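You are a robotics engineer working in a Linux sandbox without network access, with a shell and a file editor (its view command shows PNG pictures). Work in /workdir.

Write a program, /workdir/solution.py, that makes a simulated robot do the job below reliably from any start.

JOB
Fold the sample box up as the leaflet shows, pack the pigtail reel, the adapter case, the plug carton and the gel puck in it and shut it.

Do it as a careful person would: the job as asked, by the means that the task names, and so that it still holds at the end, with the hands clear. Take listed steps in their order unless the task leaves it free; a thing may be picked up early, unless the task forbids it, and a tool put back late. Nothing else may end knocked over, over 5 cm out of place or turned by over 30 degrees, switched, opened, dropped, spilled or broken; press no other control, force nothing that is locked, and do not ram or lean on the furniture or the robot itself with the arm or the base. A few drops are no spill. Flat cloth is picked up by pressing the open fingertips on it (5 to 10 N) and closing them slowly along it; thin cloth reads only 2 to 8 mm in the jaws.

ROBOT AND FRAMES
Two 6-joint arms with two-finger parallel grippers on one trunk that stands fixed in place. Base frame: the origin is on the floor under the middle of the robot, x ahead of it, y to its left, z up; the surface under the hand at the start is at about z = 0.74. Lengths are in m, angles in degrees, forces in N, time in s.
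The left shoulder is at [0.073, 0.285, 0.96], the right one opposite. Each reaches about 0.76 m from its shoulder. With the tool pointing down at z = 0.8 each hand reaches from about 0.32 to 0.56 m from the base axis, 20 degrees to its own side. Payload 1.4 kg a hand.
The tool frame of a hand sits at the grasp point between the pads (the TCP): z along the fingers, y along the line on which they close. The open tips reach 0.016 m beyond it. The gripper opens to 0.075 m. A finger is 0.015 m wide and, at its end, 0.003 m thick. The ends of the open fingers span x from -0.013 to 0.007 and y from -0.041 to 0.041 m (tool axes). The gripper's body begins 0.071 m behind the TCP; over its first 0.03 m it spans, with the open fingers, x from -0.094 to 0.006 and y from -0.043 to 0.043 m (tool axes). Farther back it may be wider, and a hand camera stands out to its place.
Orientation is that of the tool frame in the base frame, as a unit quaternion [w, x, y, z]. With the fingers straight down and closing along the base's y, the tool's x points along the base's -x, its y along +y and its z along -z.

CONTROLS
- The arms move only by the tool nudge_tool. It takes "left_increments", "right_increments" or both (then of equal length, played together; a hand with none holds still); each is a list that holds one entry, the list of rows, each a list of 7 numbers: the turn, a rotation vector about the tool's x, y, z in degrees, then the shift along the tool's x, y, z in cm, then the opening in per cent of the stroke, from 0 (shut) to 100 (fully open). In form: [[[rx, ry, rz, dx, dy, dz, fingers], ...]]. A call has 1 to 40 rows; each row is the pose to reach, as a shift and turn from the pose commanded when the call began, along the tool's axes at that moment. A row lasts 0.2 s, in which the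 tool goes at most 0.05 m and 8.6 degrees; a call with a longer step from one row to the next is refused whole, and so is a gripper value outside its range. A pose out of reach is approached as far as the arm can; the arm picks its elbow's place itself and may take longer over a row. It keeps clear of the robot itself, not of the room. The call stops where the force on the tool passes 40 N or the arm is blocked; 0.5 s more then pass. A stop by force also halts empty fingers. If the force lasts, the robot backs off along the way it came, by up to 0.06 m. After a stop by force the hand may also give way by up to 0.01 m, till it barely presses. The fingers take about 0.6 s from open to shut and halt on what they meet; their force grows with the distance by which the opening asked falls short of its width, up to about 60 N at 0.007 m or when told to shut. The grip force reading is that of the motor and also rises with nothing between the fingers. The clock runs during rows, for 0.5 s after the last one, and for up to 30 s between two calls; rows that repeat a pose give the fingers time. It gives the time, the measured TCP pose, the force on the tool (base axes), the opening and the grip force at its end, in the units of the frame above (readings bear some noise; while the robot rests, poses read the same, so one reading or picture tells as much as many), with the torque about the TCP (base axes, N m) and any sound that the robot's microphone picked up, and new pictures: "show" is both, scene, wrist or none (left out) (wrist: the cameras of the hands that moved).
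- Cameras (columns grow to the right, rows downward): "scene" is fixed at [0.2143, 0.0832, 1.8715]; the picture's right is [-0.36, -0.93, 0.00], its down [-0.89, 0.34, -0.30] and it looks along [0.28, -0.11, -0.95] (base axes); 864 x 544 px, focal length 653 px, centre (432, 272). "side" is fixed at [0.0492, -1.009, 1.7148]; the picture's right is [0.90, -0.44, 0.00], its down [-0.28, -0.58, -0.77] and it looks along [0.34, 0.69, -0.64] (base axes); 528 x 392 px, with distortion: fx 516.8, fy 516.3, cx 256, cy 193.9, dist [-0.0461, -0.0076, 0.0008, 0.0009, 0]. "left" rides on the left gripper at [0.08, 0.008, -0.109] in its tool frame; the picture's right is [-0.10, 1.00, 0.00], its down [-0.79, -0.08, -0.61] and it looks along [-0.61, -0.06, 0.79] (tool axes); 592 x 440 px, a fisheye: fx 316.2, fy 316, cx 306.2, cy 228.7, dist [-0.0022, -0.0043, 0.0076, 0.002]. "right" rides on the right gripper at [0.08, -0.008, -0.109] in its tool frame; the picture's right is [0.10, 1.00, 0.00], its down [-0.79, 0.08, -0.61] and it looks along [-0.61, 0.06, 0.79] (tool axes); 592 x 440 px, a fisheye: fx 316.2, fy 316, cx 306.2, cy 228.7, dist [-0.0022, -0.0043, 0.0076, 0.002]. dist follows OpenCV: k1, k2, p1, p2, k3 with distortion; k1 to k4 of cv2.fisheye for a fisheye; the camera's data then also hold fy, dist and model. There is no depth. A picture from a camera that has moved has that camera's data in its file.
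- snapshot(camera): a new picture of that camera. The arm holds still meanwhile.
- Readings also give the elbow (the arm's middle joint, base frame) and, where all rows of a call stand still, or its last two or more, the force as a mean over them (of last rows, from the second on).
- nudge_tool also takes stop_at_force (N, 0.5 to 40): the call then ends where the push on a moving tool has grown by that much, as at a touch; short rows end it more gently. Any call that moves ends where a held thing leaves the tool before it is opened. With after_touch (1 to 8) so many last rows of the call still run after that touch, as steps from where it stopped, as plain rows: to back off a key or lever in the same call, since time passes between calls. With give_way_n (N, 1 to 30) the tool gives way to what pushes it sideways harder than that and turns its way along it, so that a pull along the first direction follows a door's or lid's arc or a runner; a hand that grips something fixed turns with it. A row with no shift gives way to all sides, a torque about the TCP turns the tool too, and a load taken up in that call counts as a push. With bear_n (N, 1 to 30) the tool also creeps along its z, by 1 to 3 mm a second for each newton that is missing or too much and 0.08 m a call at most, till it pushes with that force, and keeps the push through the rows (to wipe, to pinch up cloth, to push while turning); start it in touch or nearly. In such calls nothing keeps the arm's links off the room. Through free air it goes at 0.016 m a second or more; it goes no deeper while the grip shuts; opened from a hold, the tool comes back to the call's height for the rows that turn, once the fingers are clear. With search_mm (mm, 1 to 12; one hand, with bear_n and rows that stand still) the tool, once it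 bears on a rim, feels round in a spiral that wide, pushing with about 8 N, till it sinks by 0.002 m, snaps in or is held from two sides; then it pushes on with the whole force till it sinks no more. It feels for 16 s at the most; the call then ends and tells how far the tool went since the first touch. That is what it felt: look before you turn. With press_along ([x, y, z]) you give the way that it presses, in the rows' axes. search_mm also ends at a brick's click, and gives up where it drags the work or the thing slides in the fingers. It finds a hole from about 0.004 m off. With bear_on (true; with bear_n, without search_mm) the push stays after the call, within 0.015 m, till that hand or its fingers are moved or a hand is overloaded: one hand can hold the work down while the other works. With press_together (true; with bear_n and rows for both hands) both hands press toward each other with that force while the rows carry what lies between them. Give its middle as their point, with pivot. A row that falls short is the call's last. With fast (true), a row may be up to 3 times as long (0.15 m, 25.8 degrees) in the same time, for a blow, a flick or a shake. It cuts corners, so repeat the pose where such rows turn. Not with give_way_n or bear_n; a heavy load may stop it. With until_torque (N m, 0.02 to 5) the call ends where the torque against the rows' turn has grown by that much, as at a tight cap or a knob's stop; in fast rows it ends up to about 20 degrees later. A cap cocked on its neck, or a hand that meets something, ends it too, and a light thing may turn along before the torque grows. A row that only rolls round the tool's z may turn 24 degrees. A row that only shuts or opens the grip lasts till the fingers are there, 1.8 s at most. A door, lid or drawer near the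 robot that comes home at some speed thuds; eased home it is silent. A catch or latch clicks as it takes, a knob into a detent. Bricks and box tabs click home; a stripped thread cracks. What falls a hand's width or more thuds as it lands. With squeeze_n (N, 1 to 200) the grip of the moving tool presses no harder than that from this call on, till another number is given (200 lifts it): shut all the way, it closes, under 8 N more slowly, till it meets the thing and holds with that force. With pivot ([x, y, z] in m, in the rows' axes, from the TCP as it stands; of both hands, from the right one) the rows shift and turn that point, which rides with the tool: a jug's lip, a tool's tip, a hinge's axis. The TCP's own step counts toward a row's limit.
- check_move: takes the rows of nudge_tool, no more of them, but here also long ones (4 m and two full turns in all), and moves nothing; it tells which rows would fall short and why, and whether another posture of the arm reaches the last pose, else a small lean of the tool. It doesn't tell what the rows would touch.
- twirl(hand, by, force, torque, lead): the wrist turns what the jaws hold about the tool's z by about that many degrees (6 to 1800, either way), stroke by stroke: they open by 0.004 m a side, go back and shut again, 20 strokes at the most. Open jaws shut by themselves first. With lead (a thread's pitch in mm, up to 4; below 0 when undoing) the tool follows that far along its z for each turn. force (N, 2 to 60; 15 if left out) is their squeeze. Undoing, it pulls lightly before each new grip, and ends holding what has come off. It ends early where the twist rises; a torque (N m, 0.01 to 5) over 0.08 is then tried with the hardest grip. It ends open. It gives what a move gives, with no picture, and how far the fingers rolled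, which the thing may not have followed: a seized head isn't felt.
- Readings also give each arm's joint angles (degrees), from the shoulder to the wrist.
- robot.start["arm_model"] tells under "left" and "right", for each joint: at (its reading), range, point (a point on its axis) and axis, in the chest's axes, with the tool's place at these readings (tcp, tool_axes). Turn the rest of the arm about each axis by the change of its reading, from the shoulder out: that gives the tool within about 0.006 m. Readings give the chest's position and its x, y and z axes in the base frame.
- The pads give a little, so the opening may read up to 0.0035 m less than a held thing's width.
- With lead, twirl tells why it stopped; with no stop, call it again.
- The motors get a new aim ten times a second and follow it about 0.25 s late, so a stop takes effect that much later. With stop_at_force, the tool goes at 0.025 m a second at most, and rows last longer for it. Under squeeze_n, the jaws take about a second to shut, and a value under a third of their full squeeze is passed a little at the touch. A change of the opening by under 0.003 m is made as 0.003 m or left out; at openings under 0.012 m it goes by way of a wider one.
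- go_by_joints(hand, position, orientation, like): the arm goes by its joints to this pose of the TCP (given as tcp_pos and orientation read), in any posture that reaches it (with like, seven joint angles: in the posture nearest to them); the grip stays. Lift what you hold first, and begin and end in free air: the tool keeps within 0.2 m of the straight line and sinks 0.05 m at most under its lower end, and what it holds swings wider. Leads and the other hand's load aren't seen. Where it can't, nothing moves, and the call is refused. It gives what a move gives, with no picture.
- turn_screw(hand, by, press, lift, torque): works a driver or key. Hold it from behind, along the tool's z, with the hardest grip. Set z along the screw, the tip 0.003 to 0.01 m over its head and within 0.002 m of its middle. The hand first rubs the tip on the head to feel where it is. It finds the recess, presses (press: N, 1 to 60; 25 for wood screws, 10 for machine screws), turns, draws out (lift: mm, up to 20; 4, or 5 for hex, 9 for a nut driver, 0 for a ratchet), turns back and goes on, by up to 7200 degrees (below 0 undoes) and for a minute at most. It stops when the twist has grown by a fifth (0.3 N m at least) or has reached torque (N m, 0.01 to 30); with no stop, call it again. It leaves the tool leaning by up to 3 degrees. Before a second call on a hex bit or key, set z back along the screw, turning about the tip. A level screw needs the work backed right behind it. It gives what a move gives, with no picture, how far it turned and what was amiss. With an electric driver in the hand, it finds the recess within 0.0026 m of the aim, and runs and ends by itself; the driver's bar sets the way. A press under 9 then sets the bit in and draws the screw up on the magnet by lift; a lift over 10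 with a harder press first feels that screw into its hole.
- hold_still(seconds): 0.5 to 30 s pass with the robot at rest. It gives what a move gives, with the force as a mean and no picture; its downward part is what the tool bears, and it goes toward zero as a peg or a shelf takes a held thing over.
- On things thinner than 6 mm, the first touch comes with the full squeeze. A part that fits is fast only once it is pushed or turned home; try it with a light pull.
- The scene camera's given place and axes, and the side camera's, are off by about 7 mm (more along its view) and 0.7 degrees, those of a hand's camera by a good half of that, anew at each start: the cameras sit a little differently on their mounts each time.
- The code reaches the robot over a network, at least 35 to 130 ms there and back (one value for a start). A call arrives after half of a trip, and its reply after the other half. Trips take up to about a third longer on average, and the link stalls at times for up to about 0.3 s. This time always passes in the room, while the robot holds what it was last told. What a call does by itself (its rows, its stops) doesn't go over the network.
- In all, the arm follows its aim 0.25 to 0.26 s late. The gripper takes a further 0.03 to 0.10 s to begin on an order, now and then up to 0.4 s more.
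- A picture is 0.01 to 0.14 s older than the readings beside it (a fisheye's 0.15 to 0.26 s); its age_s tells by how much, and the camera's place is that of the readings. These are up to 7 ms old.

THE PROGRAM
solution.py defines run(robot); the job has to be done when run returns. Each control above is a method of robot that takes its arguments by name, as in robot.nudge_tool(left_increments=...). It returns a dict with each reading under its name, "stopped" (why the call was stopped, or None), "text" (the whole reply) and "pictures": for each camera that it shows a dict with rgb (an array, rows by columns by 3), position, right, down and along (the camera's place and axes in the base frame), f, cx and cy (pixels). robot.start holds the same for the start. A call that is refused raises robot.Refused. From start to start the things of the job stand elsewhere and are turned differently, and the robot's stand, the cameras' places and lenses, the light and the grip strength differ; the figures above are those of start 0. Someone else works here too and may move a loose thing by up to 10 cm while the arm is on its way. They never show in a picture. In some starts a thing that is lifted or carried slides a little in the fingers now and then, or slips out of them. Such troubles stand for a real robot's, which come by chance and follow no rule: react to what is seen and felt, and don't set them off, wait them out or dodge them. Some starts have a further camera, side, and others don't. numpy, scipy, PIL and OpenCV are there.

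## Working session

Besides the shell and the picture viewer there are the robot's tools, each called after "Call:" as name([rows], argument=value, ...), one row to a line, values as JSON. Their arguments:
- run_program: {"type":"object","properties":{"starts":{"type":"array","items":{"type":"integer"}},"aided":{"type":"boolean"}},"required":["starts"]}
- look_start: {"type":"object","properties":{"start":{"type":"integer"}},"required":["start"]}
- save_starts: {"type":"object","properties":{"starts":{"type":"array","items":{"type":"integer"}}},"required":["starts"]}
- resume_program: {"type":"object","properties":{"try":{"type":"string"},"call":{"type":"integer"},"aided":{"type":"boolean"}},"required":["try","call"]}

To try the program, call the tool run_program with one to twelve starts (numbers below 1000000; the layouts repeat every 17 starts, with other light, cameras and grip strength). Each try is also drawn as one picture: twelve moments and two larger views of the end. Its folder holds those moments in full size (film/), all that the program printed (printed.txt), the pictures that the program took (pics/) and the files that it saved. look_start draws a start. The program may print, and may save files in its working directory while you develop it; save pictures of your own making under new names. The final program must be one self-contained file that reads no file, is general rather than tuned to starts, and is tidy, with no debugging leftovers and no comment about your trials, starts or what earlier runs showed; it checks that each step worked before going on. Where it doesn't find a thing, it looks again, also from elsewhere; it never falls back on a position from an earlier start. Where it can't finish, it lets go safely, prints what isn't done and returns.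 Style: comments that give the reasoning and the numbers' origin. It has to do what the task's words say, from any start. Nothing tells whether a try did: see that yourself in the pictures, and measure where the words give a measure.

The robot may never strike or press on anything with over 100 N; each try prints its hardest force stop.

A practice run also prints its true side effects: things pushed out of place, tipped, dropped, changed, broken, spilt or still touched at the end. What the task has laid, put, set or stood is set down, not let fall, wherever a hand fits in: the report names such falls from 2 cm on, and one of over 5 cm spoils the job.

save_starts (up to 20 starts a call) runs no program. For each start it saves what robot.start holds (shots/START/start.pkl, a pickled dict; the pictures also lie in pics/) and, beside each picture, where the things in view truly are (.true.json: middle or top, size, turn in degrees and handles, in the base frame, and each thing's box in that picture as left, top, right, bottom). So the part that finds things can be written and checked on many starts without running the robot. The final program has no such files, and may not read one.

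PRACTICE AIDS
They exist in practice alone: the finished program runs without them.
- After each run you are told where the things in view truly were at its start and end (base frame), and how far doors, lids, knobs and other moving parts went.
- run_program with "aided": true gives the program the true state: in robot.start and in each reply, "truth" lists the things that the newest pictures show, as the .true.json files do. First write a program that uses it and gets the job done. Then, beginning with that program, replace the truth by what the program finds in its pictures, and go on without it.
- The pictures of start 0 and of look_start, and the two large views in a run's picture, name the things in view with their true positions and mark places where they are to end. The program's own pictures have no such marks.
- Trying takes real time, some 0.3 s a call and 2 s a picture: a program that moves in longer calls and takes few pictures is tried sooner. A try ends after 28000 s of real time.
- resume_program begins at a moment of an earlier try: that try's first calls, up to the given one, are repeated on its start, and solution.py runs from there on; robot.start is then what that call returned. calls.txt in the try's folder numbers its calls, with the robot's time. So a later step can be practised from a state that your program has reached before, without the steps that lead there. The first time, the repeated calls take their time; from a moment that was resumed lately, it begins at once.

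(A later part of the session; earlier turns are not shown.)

```bash
cd /workdir && ls && wc -l src/* dev/* && cat mk lg lgs && cat src/a_geom.py
```

```text
G.py
L.py
__pycache__
dev
dry.py
dryx.py
geo.py
ld.py
lg
lgs
log.txt
mk
mont.py
pics
resume.txt
runs
shots
solution.py
src
start0
t.py
t1.py
t10.py
t11.py
t12.py
t13.py
t14.py
t15.py
t16.py
t17.py
t2.py
t3.pkl
t3.py
t4.py
t5.py
t6.py
t7.py
t8.py
t9.py
v.py
   148 src/a_geom.py
   437 src/b_vision.py
   226 src/c_robot.py
   148 src/d_items.py
   343 src/e_fold.py
    73 dev/aid0.py
   116 dev/box0.py
    19 dev/cam0.py
    19 dev/e1.py
    22 dev/e10.py
    40 dev/e11.py
    17 dev/e2.py
    21 dev/e3.py
    20 dev/e4.py
    16 dev/e5.py
    21 dev/e6.py
    33 dev/e7.py
    23 dev/e8.py
    14 dev/e9.py
    40 dev/f1.py
    73 dev/f2.py
   138 dev/f3.py
    29 dev/fin0.py
    72 dev/h.py
    53 dev/kin0.py
    70 dev/lib0.py
    17 dev/p1.py
  2248 total
#!/bin/bash
cd /workdir; cat src/[a-e]_*.py dev/h.py dev/$1.py > solution.py; python3 -m py_compile solution.py
#!/bin/bash
cat $(ls -d /workdir/runs/*|tail -1)/log.txt
#!/bin/bash
# lgs N : logs of the last N runs, without looks
for d in $(ls -d /workdir/runs/*|tail -$1); do echo "##### $d"; grep -v " look " $d/log.txt | grep -E "${2:-.}" | cut -c1-${3:-200}; done
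import re
from collections import namedtuple

import cv2
import numpy as np
from scipy.spatial.transform import Rotation

# ---------------------------------------------------------------- geometry
# Lengths are in m, angles in degrees, poses are 4 x 4 matrices.

TABLE = 0.74
HANDS = ("left", "right")
OTHER = {"left": "right", "right": "left"}
SIDE = {"left": 1, "right": -1}  # the sign of y at that hand's shoulder
X, Y, UP = np.eye(3)
ZERO = np.zeros(3)


def sin(a):
    return np.sin(np.radians(a))


def cos(a):
    return np.cos(np.radians(a))


def unit(v):
    return np.asarray(v, float) / np.linalg.norm(v)


def wrap(a, period=360):
    return (a + period / 2) % period - period / 2


def turn(vector):
    """Rotation matrix of a rotation vector."""
    return cv2.Rodrigues(np.radians(np.asarray(vector, float)))[0]


def turn_of(R):
    return np.degrees(Rotation.from_matrix(R[:3, :3]).as_rotvec())


def pose(R=np.eye(3), p=ZERO):
    T = np.eye(4)
    T[:3, :3], T[:3, 3] = R, p
    return T


def shift(p):
    return pose(p=p)


def inv(T):
    return pose(T[:3, :3].T, -T[:3, :3].T @ T[:3, 3])


def apply(T, points):
    return np.asarray(points) @ T[:3, :3].T + T[:3, 3]


def about(point, vector):
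    """The motion that turns by a rotation vector about a point."""
    R = turn(vector)
    return pose(R, point - R @ point)


def on_table(x, y, yaw):
    return pose(turn(yaw * UP), [x, y, TABLE])


def yaw_of(T):
    return np.degrees(np.arctan2(T[1, 0], T[0, 0]))


def between(A, B, t):
    return pose(A[:3, :3] @ turn(t * turn_of(inv(A) @ B)), (1 - t) * A[:3, 3] + t * B[:3, 3])


# ---------------------------------------------------------------- the arms
# Link lengths and joint ranges are those of robot.start["arm_model"], in closed form.

LOW = np.array([-148, -88, 2, -88, 2, -118.0])
HIGH = np.array([173, 118, 175, 88, 178, 118.0])
UPPER, FORE, KINK, NECK = 0.264, 0.2523, 13.76, 0.074
WRIST = np.array([-0.044, 0, -0.1664])  # where the last two axes meet, in the tool frame
TIP = np.array([0.001, 0, 0.016])  # the middle of the fingers' ends
STROKE = 0.075


def shoulder(hand):
    return np.array([0.06, 0.3 * SIDE[hand], 0.96])


def links(hand, q):
    """Shoulder, elbow, forearm's end, wrist, the axes of the neck between them, tool pose."""
    s = -SIDE[hand]
    A = turn(s * q[0] * UP)
    S = shoulder(hand) + 0.02 * A[:, 0]
    E = S + UPPER * A @ turn(q[1] * Y)[:, 2]
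    F = E + FORE * A @ turn((q[1] + q[2] - KINK) * Y)[:, 2]
    N = A @ turn((q[1] + q[2] + q[3]) * Y)
    W = F + NECK * N[:, 2]
    R = N @ turn(s * (q[4] - 90) * X) @ turn(s * q[5] * UP)
    return S, E, F, W, N, pose(R, W - R @ WRIST)


def tool_at(hand, q):
    return links(hand, q)[-1]


def joints(hand, T):
    """Joint angles for a tool pose, and how far the tightest is from its limit (< 0: out of reach)."""
    s = -SIDE[hand]
    W = apply(T, WRIST) - shoulder(hand)
    az = np.arctan2(W[1], W[0])
    M = turn(-np.degrees(az) * UP) @ T[:3, :3]
    pitch = np.arctan2(M[0, 2], M[2, 2]) % (2 * np.pi)
    r = np.hypot(W[0], W[1]) - 0.02 - NECK * np.sin(pitch)
    z = W[2] - NECK * np.cos(pitch)
    d = np.hypot(r, z)
    bend = np.arccos(np.clip((d * d - UPPER**2 - FORE**2) / (2 * UPPER * FORE), -1, 1))
    q2 = np.arctan2(r, z) - np.arctan2(FORE * np.sin(bend), UPPER + FORE * np.cos(bend))
    q3 = bend + np.radians(KINK)
    q5 = np.pi / 2 + s * np.arcsin(np.clip(-M[1, 2], -1, 1))
    q = np.degrees([s * az, q2, q3, pitch - q2 - q3, q5, s * np.arctan2(M[1, 0], M[1, 1])])
    return q, min((q - LOW).min(), (HIGH - q).min(), (UPPER + FORE - d) * 1000)


def torques(hand, q, point, push):
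    """Joint torques that make a point of the tool push with this force and torque (six numbers)."""
    s = -SIDE[hand]
    S, E, F, W, N, T = links(hand, q)
    axes = np.array([s * UP, N[:, 1], N[:, 1], N[:, 1], s * N[:, 0], s * T[:3, 2]])
    return np.cross(axes, apply(T, point) - [shoulder(hand), S, E, F, W, W]) @ push[:3] + axes @ push[3:]


def finger(side, gap):
    """The end of one finger's pad, in the tool frame."""
    return TIP + side * gap / 2 * Y


def tool(z, camera, place, point=TIP):
    """The tool pose with the fingers along z, the camera towards `camera` and `point` at `place`."""
    z = unit(z)
    x = unit(camera - z * (z @ camera))
    R = np.c_[x, np.cross(z, x), z]
    return pose(R, place - R @ point)
```

```bash
cd /workdir && cat src/c_robot.py
```

```text
# ---------------------------------------------------------------- moving the soft arms

class Trouble(Exception):
    """A step has not worked."""


# A leg of a move: where the tool is truly to go, the jaws' gap, the force that the point `at` is to
# push with there, the length of a row, the number of rows to stay on for, and the torque to turn with.
Leg = namedtuple("Leg", "pose gap push step wait at twist", defaults=(None, ZERO, 0.02, 0, TIP, ZERO))

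STIFFNESS = np.array([80, 80, 80, 10, 10, 10.0])  # N m per radian, from how far the joints yield to a push
LAG = np.array([[-0.35, -1.35, -1.0, -0.9, -0.8, -0.6], [0.35, 1.0, 0.7, 0.8, 0.6, 0.6]])  # by friction, each way
SLACK = 0.125  # an arm 0.15 m from its command counts as blocked


def read_pose(reply, hand):
    return pose(Rotation.from_quat(np.roll(reply[hand + "_orientation"], -1)).as_matrix(), reply[hand + "_tcp_pos"])


def steps_between(A, B, length, degrees):
    D = inv(A) @ B
    return int(np.ceil(max(np.linalg.norm(D[:3, 3]) / length, np.linalg.norm(turn_of(D)) / degrees, 1e-3)))


class Arm:
    """Turns true poses and forces into rows that allow for the joints' offsets, friction and give."""

    def __init__(self, hand, start, estimate):
        self.hand, self.estimate = hand, estimate
        self.command = self.reading = read_pose(start, hand)
        self.gap = self.gap_read = start[hand + "_finger_gap"]
        self.push, self.lead, self.lag = np.zeros(6), np.zeros(6), LAG
        self.aim = self.read_joints()
        pic = start["pictures"][hand]
        self.given_mount = inv(self.reading) @ camera_pose(pic)
        self.mount, self.mount_fit = fit_mount(pic, self.given_mount, self.gap)

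    def read_joints(self):
        return joints(self.hand, self.reading)[0]

    def true_joints(self):
        return self.read_joints() + self.estimate.offsets(self.hand)

    def pose(self):
        return tool_at(self.hand, self.true_joints())

    def aimed_pose(self):
        return tool_at(self.hand, self.aim + self.estimate.offsets(self.hand))

    def trim(self):
        """At rest in free air: learns from its miss how far each joint trails its command that way."""
        miss = self.aim - self.read_joints()
        self.lag = np.clip(self.lag + 0.7 * miss * (self.lead == self.lag), LAG - 0.8, LAG + 0.8)
        self.aim, self.lead = self.read_joints(), self.lead + miss

    def row(self, q, gap, push, at):
        """The pose to command so that the joints truly come to q."""
        before, self.aim = self.aim, q - self.estimate.offsets(self.hand)
        self.lead = np.clip(self.lead + 8 * (self.aim - before), *self.lag)
        give, plain = np.degrees(torques(self.hand, q, at, push) / STIFFNESS), tool_at(self.hand, self.aim)
        for share in np.arange(1, 0, -0.05):
            T = tool_at(self.hand, np.clip(self.aim + self.lead + share * give, LOW + 2, HIGH - 2))
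            if np.linalg.norm(T[:3, 3] - plain[:3, 3]) < SLACK:
                break
        self.gap, self.push = self.gap if gap is None else gap, push
        return T, self.gap

    def rows(self, legs):
        """Straight lines to legs that name a pose; a sweep of the joints to those that name six angles."""
        rows = []
        for leg in legs:
            q0, A, push = self.aim + self.estimate.offsets(self.hand), self.aimed_pose(), self.push
            more = np.r_[leg.push, leg.twist] - push
            if leg.pose.ndim == 1:
                n = max(steps_between(A, tool_at(self.hand, leg.pose), leg.step, 7), int(abs(leg.pose - q0).max() / 7))
                path = [q0 + (leg.pose - q0) * (i + 1) / n for i in range(n)]
            else:
                n = max(steps_between(A, leg.pose, leg.step, 6), int(np.linalg.norm(more) / 4))
                path, margins = zip(*(joints(self.hand, between(A, leg.pose, (i + 1) / n)) for i in range(n)))
                if min(margins) < -4:
                    raise Trouble(f"a pose is out of the {self.hand} hand's reach")
            rows += [self.row(q, leg.gap, push + more * (i + 1) / n, leg.at) for i, q in enumerate(path)]
            rows += rows[-1:] * leg.wait
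        return rows

    def increments(self, rows):
        """Rows as nudge_tool takes them, from the pose now commanded."""
        steps = [(inv(self.command) @ T, min(100, 100 * gap / STROKE)) for T, gap in rows]
        self.command = rows[-1][0]
        return [[np.r_[turn_of(D), 100 * D[:3, 3], opening].tolist() for D, opening in steps]]


def split(start, rows):
    """Cuts rows that are longer than nudge_tool allows."""
    result = []
    for T, gap in rows:
        parts = steps_between(start, T, 0.049, 8.5)
        result += [(between(start, T, (j + 1) / parts), gap) for j in range(parts)]
        start = T
    return result


class Rig:
    """The robot with what is known of it and of the box."""

    def __init__(self, robot):
        self.robot, self.estimate = robot, Estimate()
        self.arms = {hand: Arm(hand, robot.start, self.estimate) for hand in HANDS}
        self.reply, self.items, self.rests, self.clicks = robot.start, make_items(), {}, 0

    def call(self, control, **arguments):
        reply = getattr(self.robot, control)(**arguments)
        if "time" in reply:
            self.reply = reply
            self.clicks += sum(line.count("click") for line in reply["text"].splitlines() if line.startswith("heard"))
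            for hand, arm in self.arms.items():
                before = arm.read_joints()
                arm.reading, arm.gap_read = read_pose(reply, hand), reply[hand + "_finger_gap"]
                travel = np.linalg.norm(arm.read_joints() - before)
                if travel > 0.3:
                    self.estimate.arm_moved(hand, travel)
        return reply

    def move(self, legs, sliding=False, **options):
        """Plays each hand's legs together; raises Trouble where the robot stops them.

        The robot also stops where card slides out from between the fingers; with `sliding` the move
        then goes on. A stop takes the push off both hands, so the other one is told its pose again."""
        try:
            rows = {hand: self.arms[hand].rows(legs[hand]) for hand in legs}
            while any(rows.values()):
                rows = {hand: split(self.arms[hand].command, rows[hand]) for hand in rows}
                count = max(map(len, rows.values()))
                rows = {hand: rest + rest[-1:] * (count - len(rest)) for hand, rest in rows.items()}
                arguments = {hand + "_increments": self.arms[hand].increments(rows[hand][:40]) for hand in rows}
                reply, done = self.call("nudge_tool", show="none", **arguments, **options), 40
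                if reply["stopped"] or "out of reach" in reply["text"]:
                    for hand, arm in self.arms.items():
                        rows.setdefault(hand, [(arm.command, arm.gap)] * count)
                        arm.command = arm.reading
                    if not (sliding and "left the tool" in str(reply["stopped"])):
                        raise Trouble(reply["stopped"] or "an arm fell short of its pose")
                    done = min(int(re.search(r"row (\d+)", reply["stopped"])[1]), count - 1)
                rows = {hand: rest[done:] for hand, rest in rows.items()}
        except Trouble:
            for arm in self.arms.values():
                arm.aim, arm.push, arm.lead = arm.read_joints(), np.zeros(6), np.zeros(6)
            raise

    def go(self, hand, *legs, **options):
        self.move({hand: legs}, **options)

    def picture(self, camera, settle=True):
        """A fisheye's picture is up to 0.26 s old, so the arm first comes to rest."""
        if settle and camera in HANDS:
            self.call("hold_still", seconds=0.5)
        pic = dict(self.call("snapshot", camera=camera)["pictures"][camera])
        if camera in HANDS:
            arm = self.arms[camera]
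            pic.update(hand=camera, mount=arm.mount, joints=joints(camera, camera_pose(pic) @ inv(arm.given_mount))[0])
        return pic

    def look(self, camera):
        return self.estimate.update(self.picture(camera))

    def place_of(self, panel="base", angles=()):
        """The motion that takes a panel from the flat blank to the table, with these creases changed."""
        return self.estimate.box() @ frames({**self.estimate.angles(), **dict(angles)})[panel]


# Corners of the gripper's body, of its wider rail, of the wrist and of the camera.
HULL = np.array([(x, s * y, z) for s in (-1, 1) for x, y, z in (
    (-0.094, 0.043, -0.071), (0.006, 0.043, -0.071), (-0.094, 0.055, -0.1), (0.006, 0.055, -0.1),
    (-0.085, 0.04, -0.2), (0.0, 0.04, -0.2), (0.1, 0.02, -0.1))])


def ease(hand, poses):
    """The least room along these poses, in degrees to a joint's limit or in mm round the hand's body.

    Besides the table there are the robot's own beam (up to x = 0.16 and z = 0.86) and its trunk behind x = 0.02."""
    def room(T):
        x, y, z = apply(T, HULL).T
        gaps = z - TABLE - 0.006, np.maximum(x - 0.17, z - 0.87), np.maximum(x - 0.03, abs(y) - 0.13)
        return min(joints(hand, T)[1] - 2, 1000 * np.min(gaps))

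    return min(map(room, poses))


def easiest(hand, options, poses_of, cost=lambda option: 0):
    """The option whose poses leave 12 degrees of room, or come nearest to that, at the least cost."""
    score, best = max(((min(12, ease(hand, poses_of(o))) - cost(o), k) for k, o in enumerate(options)))
    if ease(hand, poses_of(options[best])) < 0:
        raise Trouble(f"the {hand} hand can't reach")
    return options[best]


def travel(rig, hand, T, gap=None, height=0.09):
    """Goes up to a height over the table, sweeps across by the joints and comes down to T."""
    def raised(T):
        """High up, the arm reaches only with the fingers pitched outward."""
        tip = apply(T, TIP)
        lift, across = shift(max(0, TABLE + height - tip[2]) * UP), unit(np.cross(tip - shoulder(hand), UP))
        options = [lift @ about(tip, pitch * across) @ T for pitch in (0, 6, -6, 12, -12, 18, 24, 30, 36)]
        return max(options, key=lambda option: min(joints(hand, option)[1], joints(hand, T)[1], 6))

    up = Leg(raised(rig.arms[hand].aimed_pose()), step=0.035)
    rig.go(hand, up, Leg(joints(hand, raised(T))[0], gap, step=0.04), Leg(T, step=0.025))


def park(rig, hand, height=0.09):
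    """Beside the work and out of the scene camera's view of it."""
    travel(rig, hand, tool([0.26, 0, -1], -X, [0.33, 0.33 * SIDE[hand], TABLE + 0.17]), STROKE, height)


def home_in(rig, hand, target, within=0.002):
    """Looks and corrects in free air until the fingertips stand at target(), which follows the estimate."""
    arm = rig.arms[hand]
    for _ in range(3):
        rig.look(hand)
        miss = np.linalg.norm(apply(arm.pose(), TIP) - apply(target(), TIP))
        if miss < within:
            return
        arm.trim()
        rig.go(hand, Leg(target()))
```

```bash
cd /workdir && cat src/b_vision.py
```

```text
# ---------------------------------------------------------------- cameras

def camera_pose(pic):
    return pose(np.c_[pic["right"], pic["down"], pic["along"]], pic["position"])


def project(pic, P):
    """Pixels of points given in the camera's frame."""
    x, y, z = P[..., 0], P[..., 1], P[..., 2]
    if pic.get("model") == "fisheye":
        r = np.hypot(x, y) + 1e-12
        t = np.arctan2(r, z)
        scale = t * np.polyval([*pic["dist"][::-1], 1], t * t) / r
        a, b = x * scale, y * scale
    else:
        a, b = x / np.maximum(z, 1e-6), y / np.maximum(z, 1e-6)
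        if "dist" in pic:
            k1, k2, p1, p2, k3 = pic["dist"]
            r2 = a * a + b * b
            scale = np.polyval([k3, k2, k1, 1], r2)
            a, b = (a * scale + 2 * p1 * a * b + p2 * (r2 + 2 * a * a),
                    b * scale + p1 * (r2 + 2 * b * b) + 2 * p2 * a * b)
    return np.stack([pic["f"] * a + pic["cx"], pic.get("fy", pic["f"]) * b + pic["cy"]], -1)


def sample(image, pixels):
    """Image values between pixels; the first pixel's middle is at (0.5, 0.5)."""
    q = np.clip(pixels - 0.5, -9, 9999).astype(np.float32)
    return cv2.remap(image, q[..., 0], q[..., 1], cv2.INTER_LINEAR)


def colours(pic):
    """Log red/green, log blue/green and log brightness, each less the mat's.

    Measuring against the teal mat takes out every camera's own cast and exposure."""
    if "colours" not in pic:
        log = np.log(pic["rgb"].astype(np.float32) + 12)
        c = np.dstack([log[..., 0] - log[..., 1], log[..., 2] - log[..., 1], log.mean(2)])
        mat = np.array([-0.36, 0.01, 4.95], np.float32)
        for reach in (0.16, 0.07):
            near = (abs(c[..., 0] - mat[0]) < reach) & (abs(c[..., 1] - mat[1]) < 0.7 * reach)
            if near.sum() > 500:
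                mat = np.median(c[near], 0)
        pic["colours"] = c - mat
    return pic["colours"]


def nudged(T, x):
    """A pose changed by three turns (degrees) and three shifts (mm) along its own axes."""
    return T @ pose(turn(x[:3]), x[3:6] / 1000)


def solve(residual, x, spread, scales, weight=1.0):
    """One robust Gauss-Newton step, with a prior of the given spread about zero."""
    r = residual(x)
    J = np.array([(residual(x + 0.01 * e) - r) / 0.01 for e in np.eye(len(x))]).T
    prior, step = 1 / np.asarray(spread, float) ** 2, np.zeros(len(x))
    for scale in scales:
        w = weight / (1 + ((r + J @ step) / scale) ** 2) / max(1.0, scale) ** 2
        step = -np.linalg.solve(J.T @ (J * w[:, None]) + np.diag(prior), J.T @ (w * r) + prior * x)
    return x + step


def steepest(profile, s):
    """Where each row of values rises most, between the positions s."""
    g = np.maximum(np.diff(profile, axis=1), 0) ** 2
    return (g * (s[..., 1:] + s[..., :-1]) / 2).sum(1) / (g.sum(1) + 1e-9)


def fit_mount(pic, M, gap):
    """The hand camera's true pose in the tool frame, from its given pose M and the fingers' outline.

    The mounts are some 4 mm off, more than the card is thick. The outline (mm) runs up a finger's
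    back, over its 2.75 mm end and down the flared side of its pad."""
    points, along = [], []
    for s in (-1, 1):
        corners = np.array([[6, 6.3, -4.7], [6, 2.75, 15.3], [6, 0, 15.3], [-5, 0, 15.3], [-22, 0, -4.7]])
        corners = (corners / 1000 + gap / 2 * Y) * [1, s, 1]
        stops = np.linspace(0.05, 0.85, 9), np.linspace(0.4, 0.6, 5), (0.3, 0.5, 0.7), np.linspace(0.15, 0.9, 7)
        for a, b, ts in zip(corners, corners[1:], stops):
            points += [a + (b - a) * t for t in ts]
            along += [s * unit(b - a)] * len(ts)
    points, half = np.array(points), len(points) // 2
    uv = project(pic, apply(inv(M), points))
    t = project(pic, apply(inv(M), points + 0.001 * np.array(along))) - uv
    normal = np.c_[-t[:, 1], t[:, 0]] / np.linalg.norm(t, axis=1)[:, None]
    grey = cv2.GaussianBlur(pic["rgb"].astype(np.float32).sum(2), (0, 0), 0.7)
    log = np.log(grey + 30)
    shifts = np.mgrid[-24:25, -24:25].reshape(2, -1).T[:, None]
    score = np.clip(sample(log, uv + shifts + 2 * normal) - sample(log, uv + shifts - 2 * normal), -0.5, 0.5)
    uv[:half] += shifts[score[:, :half].sum(1).argmax()]
    uv[half:] += shifts[score[:, half:].sum(1).argmax()]
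    s = np.arange(-3.5, 3.51, 0.5)
    profile = sample(grey, uv[:, None] + normal[:, None] * s[:, None])
    seen, clear = uv + normal * steepest(profile, s)[:, None], profile[:, -1] > 1.3 * profile[:, 0]

    def residual(x):
        return ((project(pic, apply(inv(nudged(M, x)), points)) - seen) * normal).sum(1)

    x = np.zeros(6)
    for scale in (20, 3, 1, 0.5, 0.4):
        x = solve(residual, x, [0.3] * 3 + [3] * 3, [scale], 4.0 * clear)
    return nudged(M, x), np.mean(clear & (abs(residual(x)) < 0.7))


# ---------------------------------------------------------------- the box
# Box frame: on the table under the base's middle, x along the long side, y towards the lid.
# The panels' outlines (mm) were measured in pictures of the flat blank.

CARD = 0.003


def make_panels():
    """name: (parent, a point on its crease, the crease's axis, outline in the flat blank)."""
    def mirrored(outline):
        return [(-x, y) for x, y in outline][::-1]

    def whole(half):
        return half + mirrored(half)

    P = {"base": ("", (0, 0), (0, 0), whole([(91.5, -76.5), (91.5, 76.5)]))}
    P["front"] = ("base", (0, -76.5), (-1, 0), whole([(93, -121.7), (93, -76.5)]))
    P["top"] = ("front", (0, -121.7), (-1, 0), whole([(88.6, -128.4), (88.6, -121.7)]))
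    P["inner"] = ("top", (0, -128.4), (-1, 0), whole(
        [(33, -171.2), (34.5, -174.1), (66.1, -174.1), (67.6, -171.2), (85.8, -171.2), (88.6, -128.4)]))
    P["back"] = ("base", (0, 76.5), (1, 0), whole([(91.4, 76.5), (91.4, 121.3)]))
    P["lid"] = ("back", (0, 121.3), (1, 0), whole([(87, 121.3), (87, 264.5)]))
    P["flap"] = ("lid", (0, 264.5), (1, 0), whole([(82.5, 264.5), (70.2, 301.3)]))
    for s, flip in ((1, list), (-1, mirrored)):
        P["side", s] = ("base", (91.5 * s, 0), (0, -s), flip(
            [(91.5, -73.2), (136.5, -73.2), (136.5, 73.2), (91.5, 73.2)]))
        P["ear", s, -1] = (("side", s), (0, -73.2), (-1, 0), flip(
            [(94.9, -131.7), (124.6, -131.7), (134.6, -111.9), (134.6, -73.2), (94.9, -73.2)]))
        P["ear", s, 1] = (("side", s), (0, 73.2), (1, 0), flip(
            [(94.9, 73.2), (134.6, 73.2), (134.6, 105.5), (124.5, 125.7), (94.9, 125.7)]))
        P["wing", s] = ("lid", (87 * s, 0), (0, -s), flip(
            [(87, 127.2), (100, 132.8), (112, 146.4), (123.9, 168.4), (123.9, 243.5), (87, 258.2)]))
    slot = [(32.2, -72.1), (32.2, -67.5), (68.7, -67.5), (68.7, -72.1)]
    return ({name: (parent, np.array([*pivot, 1.5]) / 1000, np.array([*axis, 0.0]), np.array(outline) / 1000)
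             for name, (parent, pivot, axis, outline) in P.items()},
            [np.array(slot) / 1000, np.array(mirrored(slot)) / 1000])


PANELS, SLOTS = make_panels()


def frames(angles):
    """Where each panel has gone from its place in the flat blank, at these crease angles."""
    F = {"": np.eye(4)}
    for name, (parent, pivot, axis, _) in PANELS.items():
        F[name] = F[parent] @ about(pivot, axis * angles.get(name, 0.0))
    del F[""]
    return F


def inside(outline, p):
    a, b = outline[None], np.roll(outline, -1, 0)[None]
    x, y = p[:, None, 0], p[:, None, 1]
    crosses = (a[..., 1] > y) != (b[..., 1] > y)
    crosses &= x < a[..., 0] + (y - a[..., 1]) * (b[..., 0] - a[..., 0]) / (b[..., 1] - a[..., 1] + 1e-15)
    return crosses.sum(1) % 2 == 1


def rim_points(step=0.005):
    """Points round every panel and slot: the panel's number, the point and the way out of the card."""
    rows = []
    for k, outline in [(k, p[3]) for k, p in enumerate(PANELS.values())] + [(0, slot) for slot in SLOTS]:
        for a, b in zip(outline, np.roll(outline, -1, 0)):
            n, t = round(np.linalg.norm(b - a) / step), unit(b - a)
            rows += [(k, *(a + (b - a) * (i + 0.5) / n), CARD / 2, t[1], -t[0], 0) for i in range(n)]
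    rows = np.array(rows)
    return rows[:, 0].astype(int), rows[:, 1:4], rows[:, 4:]


RIM = rim_points()


def placed(F, panel, P):
    M = np.array(list(F.values()))[panel]
    return np.einsum("nij,nj->ni", M[:, :3, :3], P) + M[:, :3, 3]


def first_hit(F, eye, rays):
    """The multiple of each ray at which it first meets the card (inf: never)."""
    nearest = np.full(len(rays), np.inf)
    for name, T in F.items():
        o, d = apply(inv(T), eye), rays @ T[:3, :3]
        for face in (0, CARD):
            t = (face - o[2]) / np.where(abs(d[:, 2]) < 1e-9, 1e-9, d[:, 2])
            p = o[:2] + t[:, None] * d[:, :2]
            hit = (t > 0) & (t < nearest) & inside(PANELS[name][3], p)
            if name == "base":
                hit &= ~inside(SLOTS[0], p) & ~inside(SLOTS[1], p)
            nearest[hit] = t[hit]
    return nearest


def silhouette(pic, C, angles):
    """The rim points that a camera at C (box frame) sees against the mat, with pixels, normals and distances."""
    panel, P, out = RIM
    F, eye, Ci = frames(angles), C[:3, 3], inv(C)
    R = np.array(list(F.values()))[panel, :3, :3]
    out, up = np.einsum("nij,nj->ni", R, out), R[:, :, 2]
    along, view = np.cross(up, out), placed(F, panel, P) - eye
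    distance = np.linalg.norm(view, axis=1)
    # Of a cut edge that faces the camera the far corner makes the outline, else the near one.
    corner = np.sign((up * view).sum(1)) * np.where((out * view).sum(1) < 0, 1, -1)
    P = P + np.outer(corner * CARD / 2, UP)
    points = placed(F, panel, P)
    beside = np.cross(view, along)
    beside *= (np.sign((beside * out).sum(1)) / (np.linalg.norm(beside, axis=1) + 1e-9))[:, None]
    uv = project(pic, apply(Ci, points))
    t = project(pic, apply(Ci, points + 0.001 * along)) - uv
    normal = np.c_[t[:, 1], -t[:, 0]] / (np.linalg.norm(t, axis=1)[:, None] + 1e-9)
    normal *= np.sign(((project(pic, apply(Ci, points + 0.001 * beside)) - uv) * normal).sum(1))[:, None]
    size = np.array(pic["rgb"].shape[1::-1])
    k = np.flatnonzero((uv > 4).all(1) & (uv < size - 4).all(1) & (apply(Ci, points)[:, 2] > 0.01))
    past = points[k] + beside[k] * np.maximum(0.0022, 2.5 * distance[k] / pic["f"])[:, None]
    k = k[np.isinf(first_hit(F, eye, past - eye))]
    return panel[k], P[k], uv[k], normal[k], distance[k]


def card_edges(pic, uv, normal, reach):
    """How far along each normal brown card gives way to teal mat, and where it does so at all."""
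    rgb = pic["rgb"].astype(np.float32)
    s = np.arange(-reach.max() - 4, reach.max() + 4.01, 0.5)
    line = sample(rgb, uv[:, None] + normal[:, None] * s[:, None])
    warm = line[..., 0] - line[..., 2]
    tone, i = warm / (line.sum(2) + 30), np.arange(8, len(s) - 8)
    card = np.max([tone[:, i - k] for k in (4, 6, 8)], 0) > 0.09
    mat = np.min([tone[:, i + k] for k in (3, 5, 7)], 0) < -0.05
    drop = tone[:, i - 3] - tone[:, i + 3] + tone[:, i - 1] - tone[:, i + 1]
    far = abs(s[i]) / reach[:, None]
    score = np.where(card & mat & (far <= 1), drop * (1 - 0.5 * far**2), 0)
    window = i[score.argmax(1)][:, None] + np.arange(-6, 7)
    return steepest(-np.take_along_axis(warm, window, 1), s[window]), score.max(1) > 0.12


class Estimate:
    """A Kalman filter over all that the pictures tell, in degrees and mm.

    A joint stands some degrees off its reading: by a fixed offset, and by a play that changes
    as it moves. The scene camera's mount, the box's pose and its creases make up the rest."""

    FIXED = {"left": np.arange(0, 6), "right": np.arange(6, 12)}
    PLAY = {"left": np.arange(12, 18), "right": np.arange(18, 24)}
    SCENE, BOX = np.arange(24, 30), np.arange(30, 36)
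    CREASE = {name: 35 + k for k, name in enumerate(PANELS) if k}
    PLAY_SPREAD = 0.4

    def __init__(self):
        self.x, self.origin = np.zeros(50), np.eye(4)
        self.P = np.diag(np.r_[[1.5, 1.5, 2, 2.5, 2, 2] * 2, [self.PLAY_SPREAD] * 12,
                               0.5, 0.5, 0.5, 5, 5, 10, [1] * 6, [0.1] * 14] ** 2)

    def offsets(self, hand, x=None):
        x = self.x if x is None else x
        return x[self.FIXED[hand]] + x[self.PLAY[hand]]

    def box(self, x=None):
        return nudged(self.origin, (self.x if x is None else x)[self.BOX])

    def angles(self, x=None):
        return {name: (self.x if x is None else x)[k] for name, k in self.CREASE.items()}

    def camera(self, pic, x=None):
        if "hand" in pic:
            return tool_at(pic["hand"], pic["joints"] + self.offsets(pic["hand"], x)) @ pic["mount"]
        return nudged(camera_pose(pic), (self.x if x is None else x)[self.SCENE])

    def reset(self, k, value, spread):
        self.x[k], self.P[k], self.P[:, k] = value, 0, 0
        self.P[k, k] = np.square(spread)

    def expect(self, crease, angle, spread):
        self.reset(self.CREASE[crease], angle, spread)

    def put_box(self, T, mm, degrees, lying=True):
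        self.origin = on_table(*T[:2, 3], yaw_of(T)) if lying else T
        self.reset(self.BOX, 0, [0.25, 0.25, degrees, mm, mm, 0.4] if lying else [degrees] * 3 + [mm] * 3)

    def box_touched(self, mm=2.0, degrees=1.0):
        self.P[self.BOX, self.BOX] += np.square([0, 0, degrees, mm, mm, 0])

    def arm_moved(self, hand, travel):
        """The play is taken to be a new one after the joints have turned by some 20 degrees."""
        k, keep = self.PLAY[hand], np.exp(-0.2 - travel / 20)
        self.x[k] *= keep
        self.P[k] *= keep
        self.P[:, k] *= keep
        self.P[k, k] += (1 - keep**2) * self.PLAY_SPREAD**2

    def spread(self, crease):
        return np.sqrt(self.P[self.CREASE[crease], self.CREASE[crease]])

    def update(self, pic):
        """Fits the card's outline in a picture; gives the number of points that fit on each panel."""
        def view(x):
            return inv(self.box(x)) @ self.camera(pic, x)

        def pixels(x):
            return project(pic, apply(inv(view(x)), placed(frames(self.angles(x)), panel, P)))

        used = np.r_[np.r_[self.FIXED[pic["hand"]], self.PLAY[pic["hand"]]] if "hand" in pic else self.SCENE, 30:50]
        x, prior, fitted = self.x, np.linalg.inv(self.P), dict.fromkeys(PANELS, 0)
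        for widest in (48, 32, 20, 12, 6, 3, 3):
            panel, P, uv, normal, distance = silhouette(pic, view(x), self.angles(x))
            if len(uv) < 10:
                return fitted
            J = np.zeros((len(uv), len(x)))
            for k in used:
                J[:, k] = ((pixels(x + 0.01 * (np.arange(len(x)) == k)) - uv) * normal).sum(1) / 0.01
            reach = np.clip(3 * np.sqrt((J @ self.P * J).sum(1)), 3, widest)
            offset, found = card_edges(pic, uv, normal, reach)
            # Half a pixel and 0.3 mm of model error; neighbours share theirs, so six points count as one.
            noise, step = np.hypot(0.5, 0.0003 * pic["f"] / distance), np.zeros(len(x))
            for t in np.linspace(1, 0, 5):
                scale = np.maximum(noise, reach / 8 * 4**t)
                weight = found / (1 + ((offset - J @ step) / scale) ** 2) / scale**2 / 6
                information = J.T @ (J * weight[:, None]) + prior
                step = np.linalg.solve(information, J.T @ (weight * offset) + prior @ (self.x - x))
            x = x + step
        good = found & (abs(offset - J @ step) < 2 * noise)
        if good.sum() < max(15, 0.5 * found.sum()):
            return fitted
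        self.x, self.P = x, np.linalg.inv(information)
        return dict(zip(PANELS, np.bincount(panel[good], minlength=len(PANELS))))


# ---------------------------------------------------------------- finding things on the table

CELL = 0.002
GRID = np.stack(np.meshgrid(np.arange(0.05, 0.9, CELL), np.arange(-0.66, 0.66, CELL), indexing="ij"), -1)


def from_above(pic, camera, height):
    """The picture's colours laid out on the level plane at this height over the table."""
    P = apply(inv(camera), np.dstack([GRID, np.full(GRID.shape[:2], TABLE + height)]))
    uv = project(pic, P)
    uv[P[..., 2] < 0.3 * np.linalg.norm(P, axis=2)] = -9
    return sample(colours(pic), uv)


def find_blank(pic, camera):
    """The flat blank's rough pose from a picture that shows most of it, or None."""
    a, b, _ = np.moveaxis(from_above(pic, camera, CARD)[::2, ::2], -1, 0)
    card, mat = (a > 0.42) & (a < 0.75) & (b < -0.14) & (b > -0.5), (np.hypot(a, b) < 0.12) & (a != 0)
    evidence = np.pad(card.astype(np.float32) - mat, 80)
    best = (0.5, None)
    for yaw in range(-180, 180, 4):
        stamp = np.zeros((161, 161), np.float32)
        for *_, outline in PANELS.values():
            cv2.fillPoly(stamp, [np.int32((outline @ turn(yaw * UP)[:2, :2].T)[:, ::-1] / (2 * CELL) + 80.5)], 1)
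        _, score, _, (j, i) = cv2.minMaxLoc(cv2.matchTemplate(evidence, stamp, cv2.TM_CCORR) / stamp.sum())
        if score > best[0]:
            best = (score, on_table(*GRID[2 * i, 2 * j], yaw))
    return best[1]


class Item:
    """A thing to pack: its size (no width: round), a test for its colour, the area that colour covers."""

    def __init__(self, name, length, width, height, colour, area):
        self.name, self.length, self.width, self.height = name, length, width or length, height
        self.round, self.colour, self.area = not width, colour, area
        ring = ([(cos(a), sin(a)) for a in range(0, 360, 10)] if self.round else [(1, 1), (-1, 1), (-1, -1), (1, -1)])
        self.corners = np.array([(x * length / 2, y * self.width / 2, z) for x, y in ring for z in (0, height)])
        self.pose, self.packed = None, False


def make_items():
    """Sizes were measured in pictures; the colour tests take log red/green and log blue/green less the mat's."""
    return [Item("pigtail reel", 0.054, 0, 0.020, lambda a, b: (a > 0.2) & (a < 0.48) & (b < -0.42), 10e-4),
            Item("adapter case", 0.068, 0.046, 0.020, lambda a, b: (a < -0.12) & (b < -0.2), 15e-4),
            Item("plug carton", 0.080, 0.036, 0.019, lambda a, b: (a < 0.22) & (b > 0.25), 13e-4),
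            Item("gel puck", 0.042, 0, 0.018, lambda a, b: (a > 0.76) & (b < -0.3), 9e-4)]


def item_outline(pic, item, P):
    """Points on the outline of an item at P in the camera's frame, their pixels and outward normals."""
    hull = cv2.convexHull(project(pic, apply(P, item.corners)).astype(np.float32), returnPoints=False)[:, 0]
    points, along = [], []
    for a, b in zip(item.corners[hull], item.corners[np.roll(hull, -1)]):
        n = max(1, round(np.linalg.norm(b - a) / 0.005))
        points += [a + (b - a) * (i + 0.5) / n for i in range(n)]
        along += [unit(b - a)] * n
    points = np.array(points)
    uv = project(pic, apply(P, points))
    t = project(pic, apply(P, points + 0.001 * np.array(along))) - uv
    normal = np.c_[t[:, 1], -t[:, 0]] / (np.linalg.norm(t, axis=1)[:, None] + 1e-9)
    return points, uv, normal * np.sign(((uv - uv.mean(0)) * normal).sum(1))[:, None]


def fit_item(pic, camera, item, T):
    """Refines an item's pose from its outline against the mat; gives it with the share of outline that fits."""
    a, b, _ = np.moveaxis(cv2.GaussianBlur(colours(pic), (0, 0), 0.7), -1, 0)
    off_mat, Ci, x = np.hypot(a, b), inv(camera), np.zeros(6)
    # Seen from close by, its size tells the item's height better than the arm's joints do.
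    tilt, height = (2, 8) if "hand" in pic else (0.3, 1)
    spread = [tilt, tilt, 0.01 if item.round else 25, 20, 20, height]
    pixels_per_mm = pic["f"] / np.linalg.norm(T[:3, 3] - camera[:3, 3]) / 1000
    for reach in np.maximum(np.array([14, 9, 5, 3, 2]) * pixels_per_mm, 2.5):
        points, uv, normal = item_outline(pic, item, Ci @ nudged(T, x))
        s = np.arange(-reach - 3, reach + 3.01, 0.5)
        line, i = sample(off_mat, uv[:, None] + normal[:, None] * s[:, None]), np.arange(6, len(s) - 6)
        edge = (line[:, i - 4] > 0.2) & (line[:, i + 6] < 0.11) & (line[:, i + 6] > 0)
        fall = np.minimum(line[:, i - 2], 0.32) - line[:, i + 2]
        score = np.where(edge, fall * (1 - 0.5 * (s[i] / reach) ** 2), 0)
        window, found = i[score.argmax(1)][:, None] + np.arange(-6, 4), score.max(1) > 0.04
        seen = uv + normal * steepest(-np.take_along_axis(line, window, 1), s[window])[:, None]

        def residual(x):
            return ((project(pic, apply(Ci @ nudged(T, x), points)) - seen) * normal).sum(1)

        x = solve(residual, x, spread, np.geomspace(reach / 2, max(0.8, reach / 6), 3), found)
    return nudged(T, x), np.mean(found & (abs(residual(x)) < max(2.0, 1.5 * pixels_per_mm)))


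def find_item(pic, camera, item):
    """Looks for an item lying on the mat anywhere in the picture; its pose or None."""
    a, b, _ = np.moveaxis(from_above(pic, camera, item.height), -1, 0)
    patches = cv2.morphologyEx(np.uint8(item.colour(a, b)), cv2.MORPH_CLOSE, np.ones((7, 7), np.uint8))
    count, labels, stats, _ = cv2.connectedComponentsWithStats(patches)
    best = (0.45, None)
    for k in range(1, count):
        if not 0.2 < stats[k, cv2.CC_STAT_AREA] * CELL**2 / item.area < 3.5:
            continue
        cells = GRID[labels == k]
        long = np.linalg.eigh(np.cov(cells.T))[1][:, 1]
        for extra in (0,) if item.round else (0, 60, -60):
            guess = on_table(*cells.mean(0), np.degrees(np.arctan2(long[1], long[0])) + extra)
            T, share = fit_item(pic, camera, item, guess)
            if share > best[0]:
                best = (share, T)
    return best[1]
```

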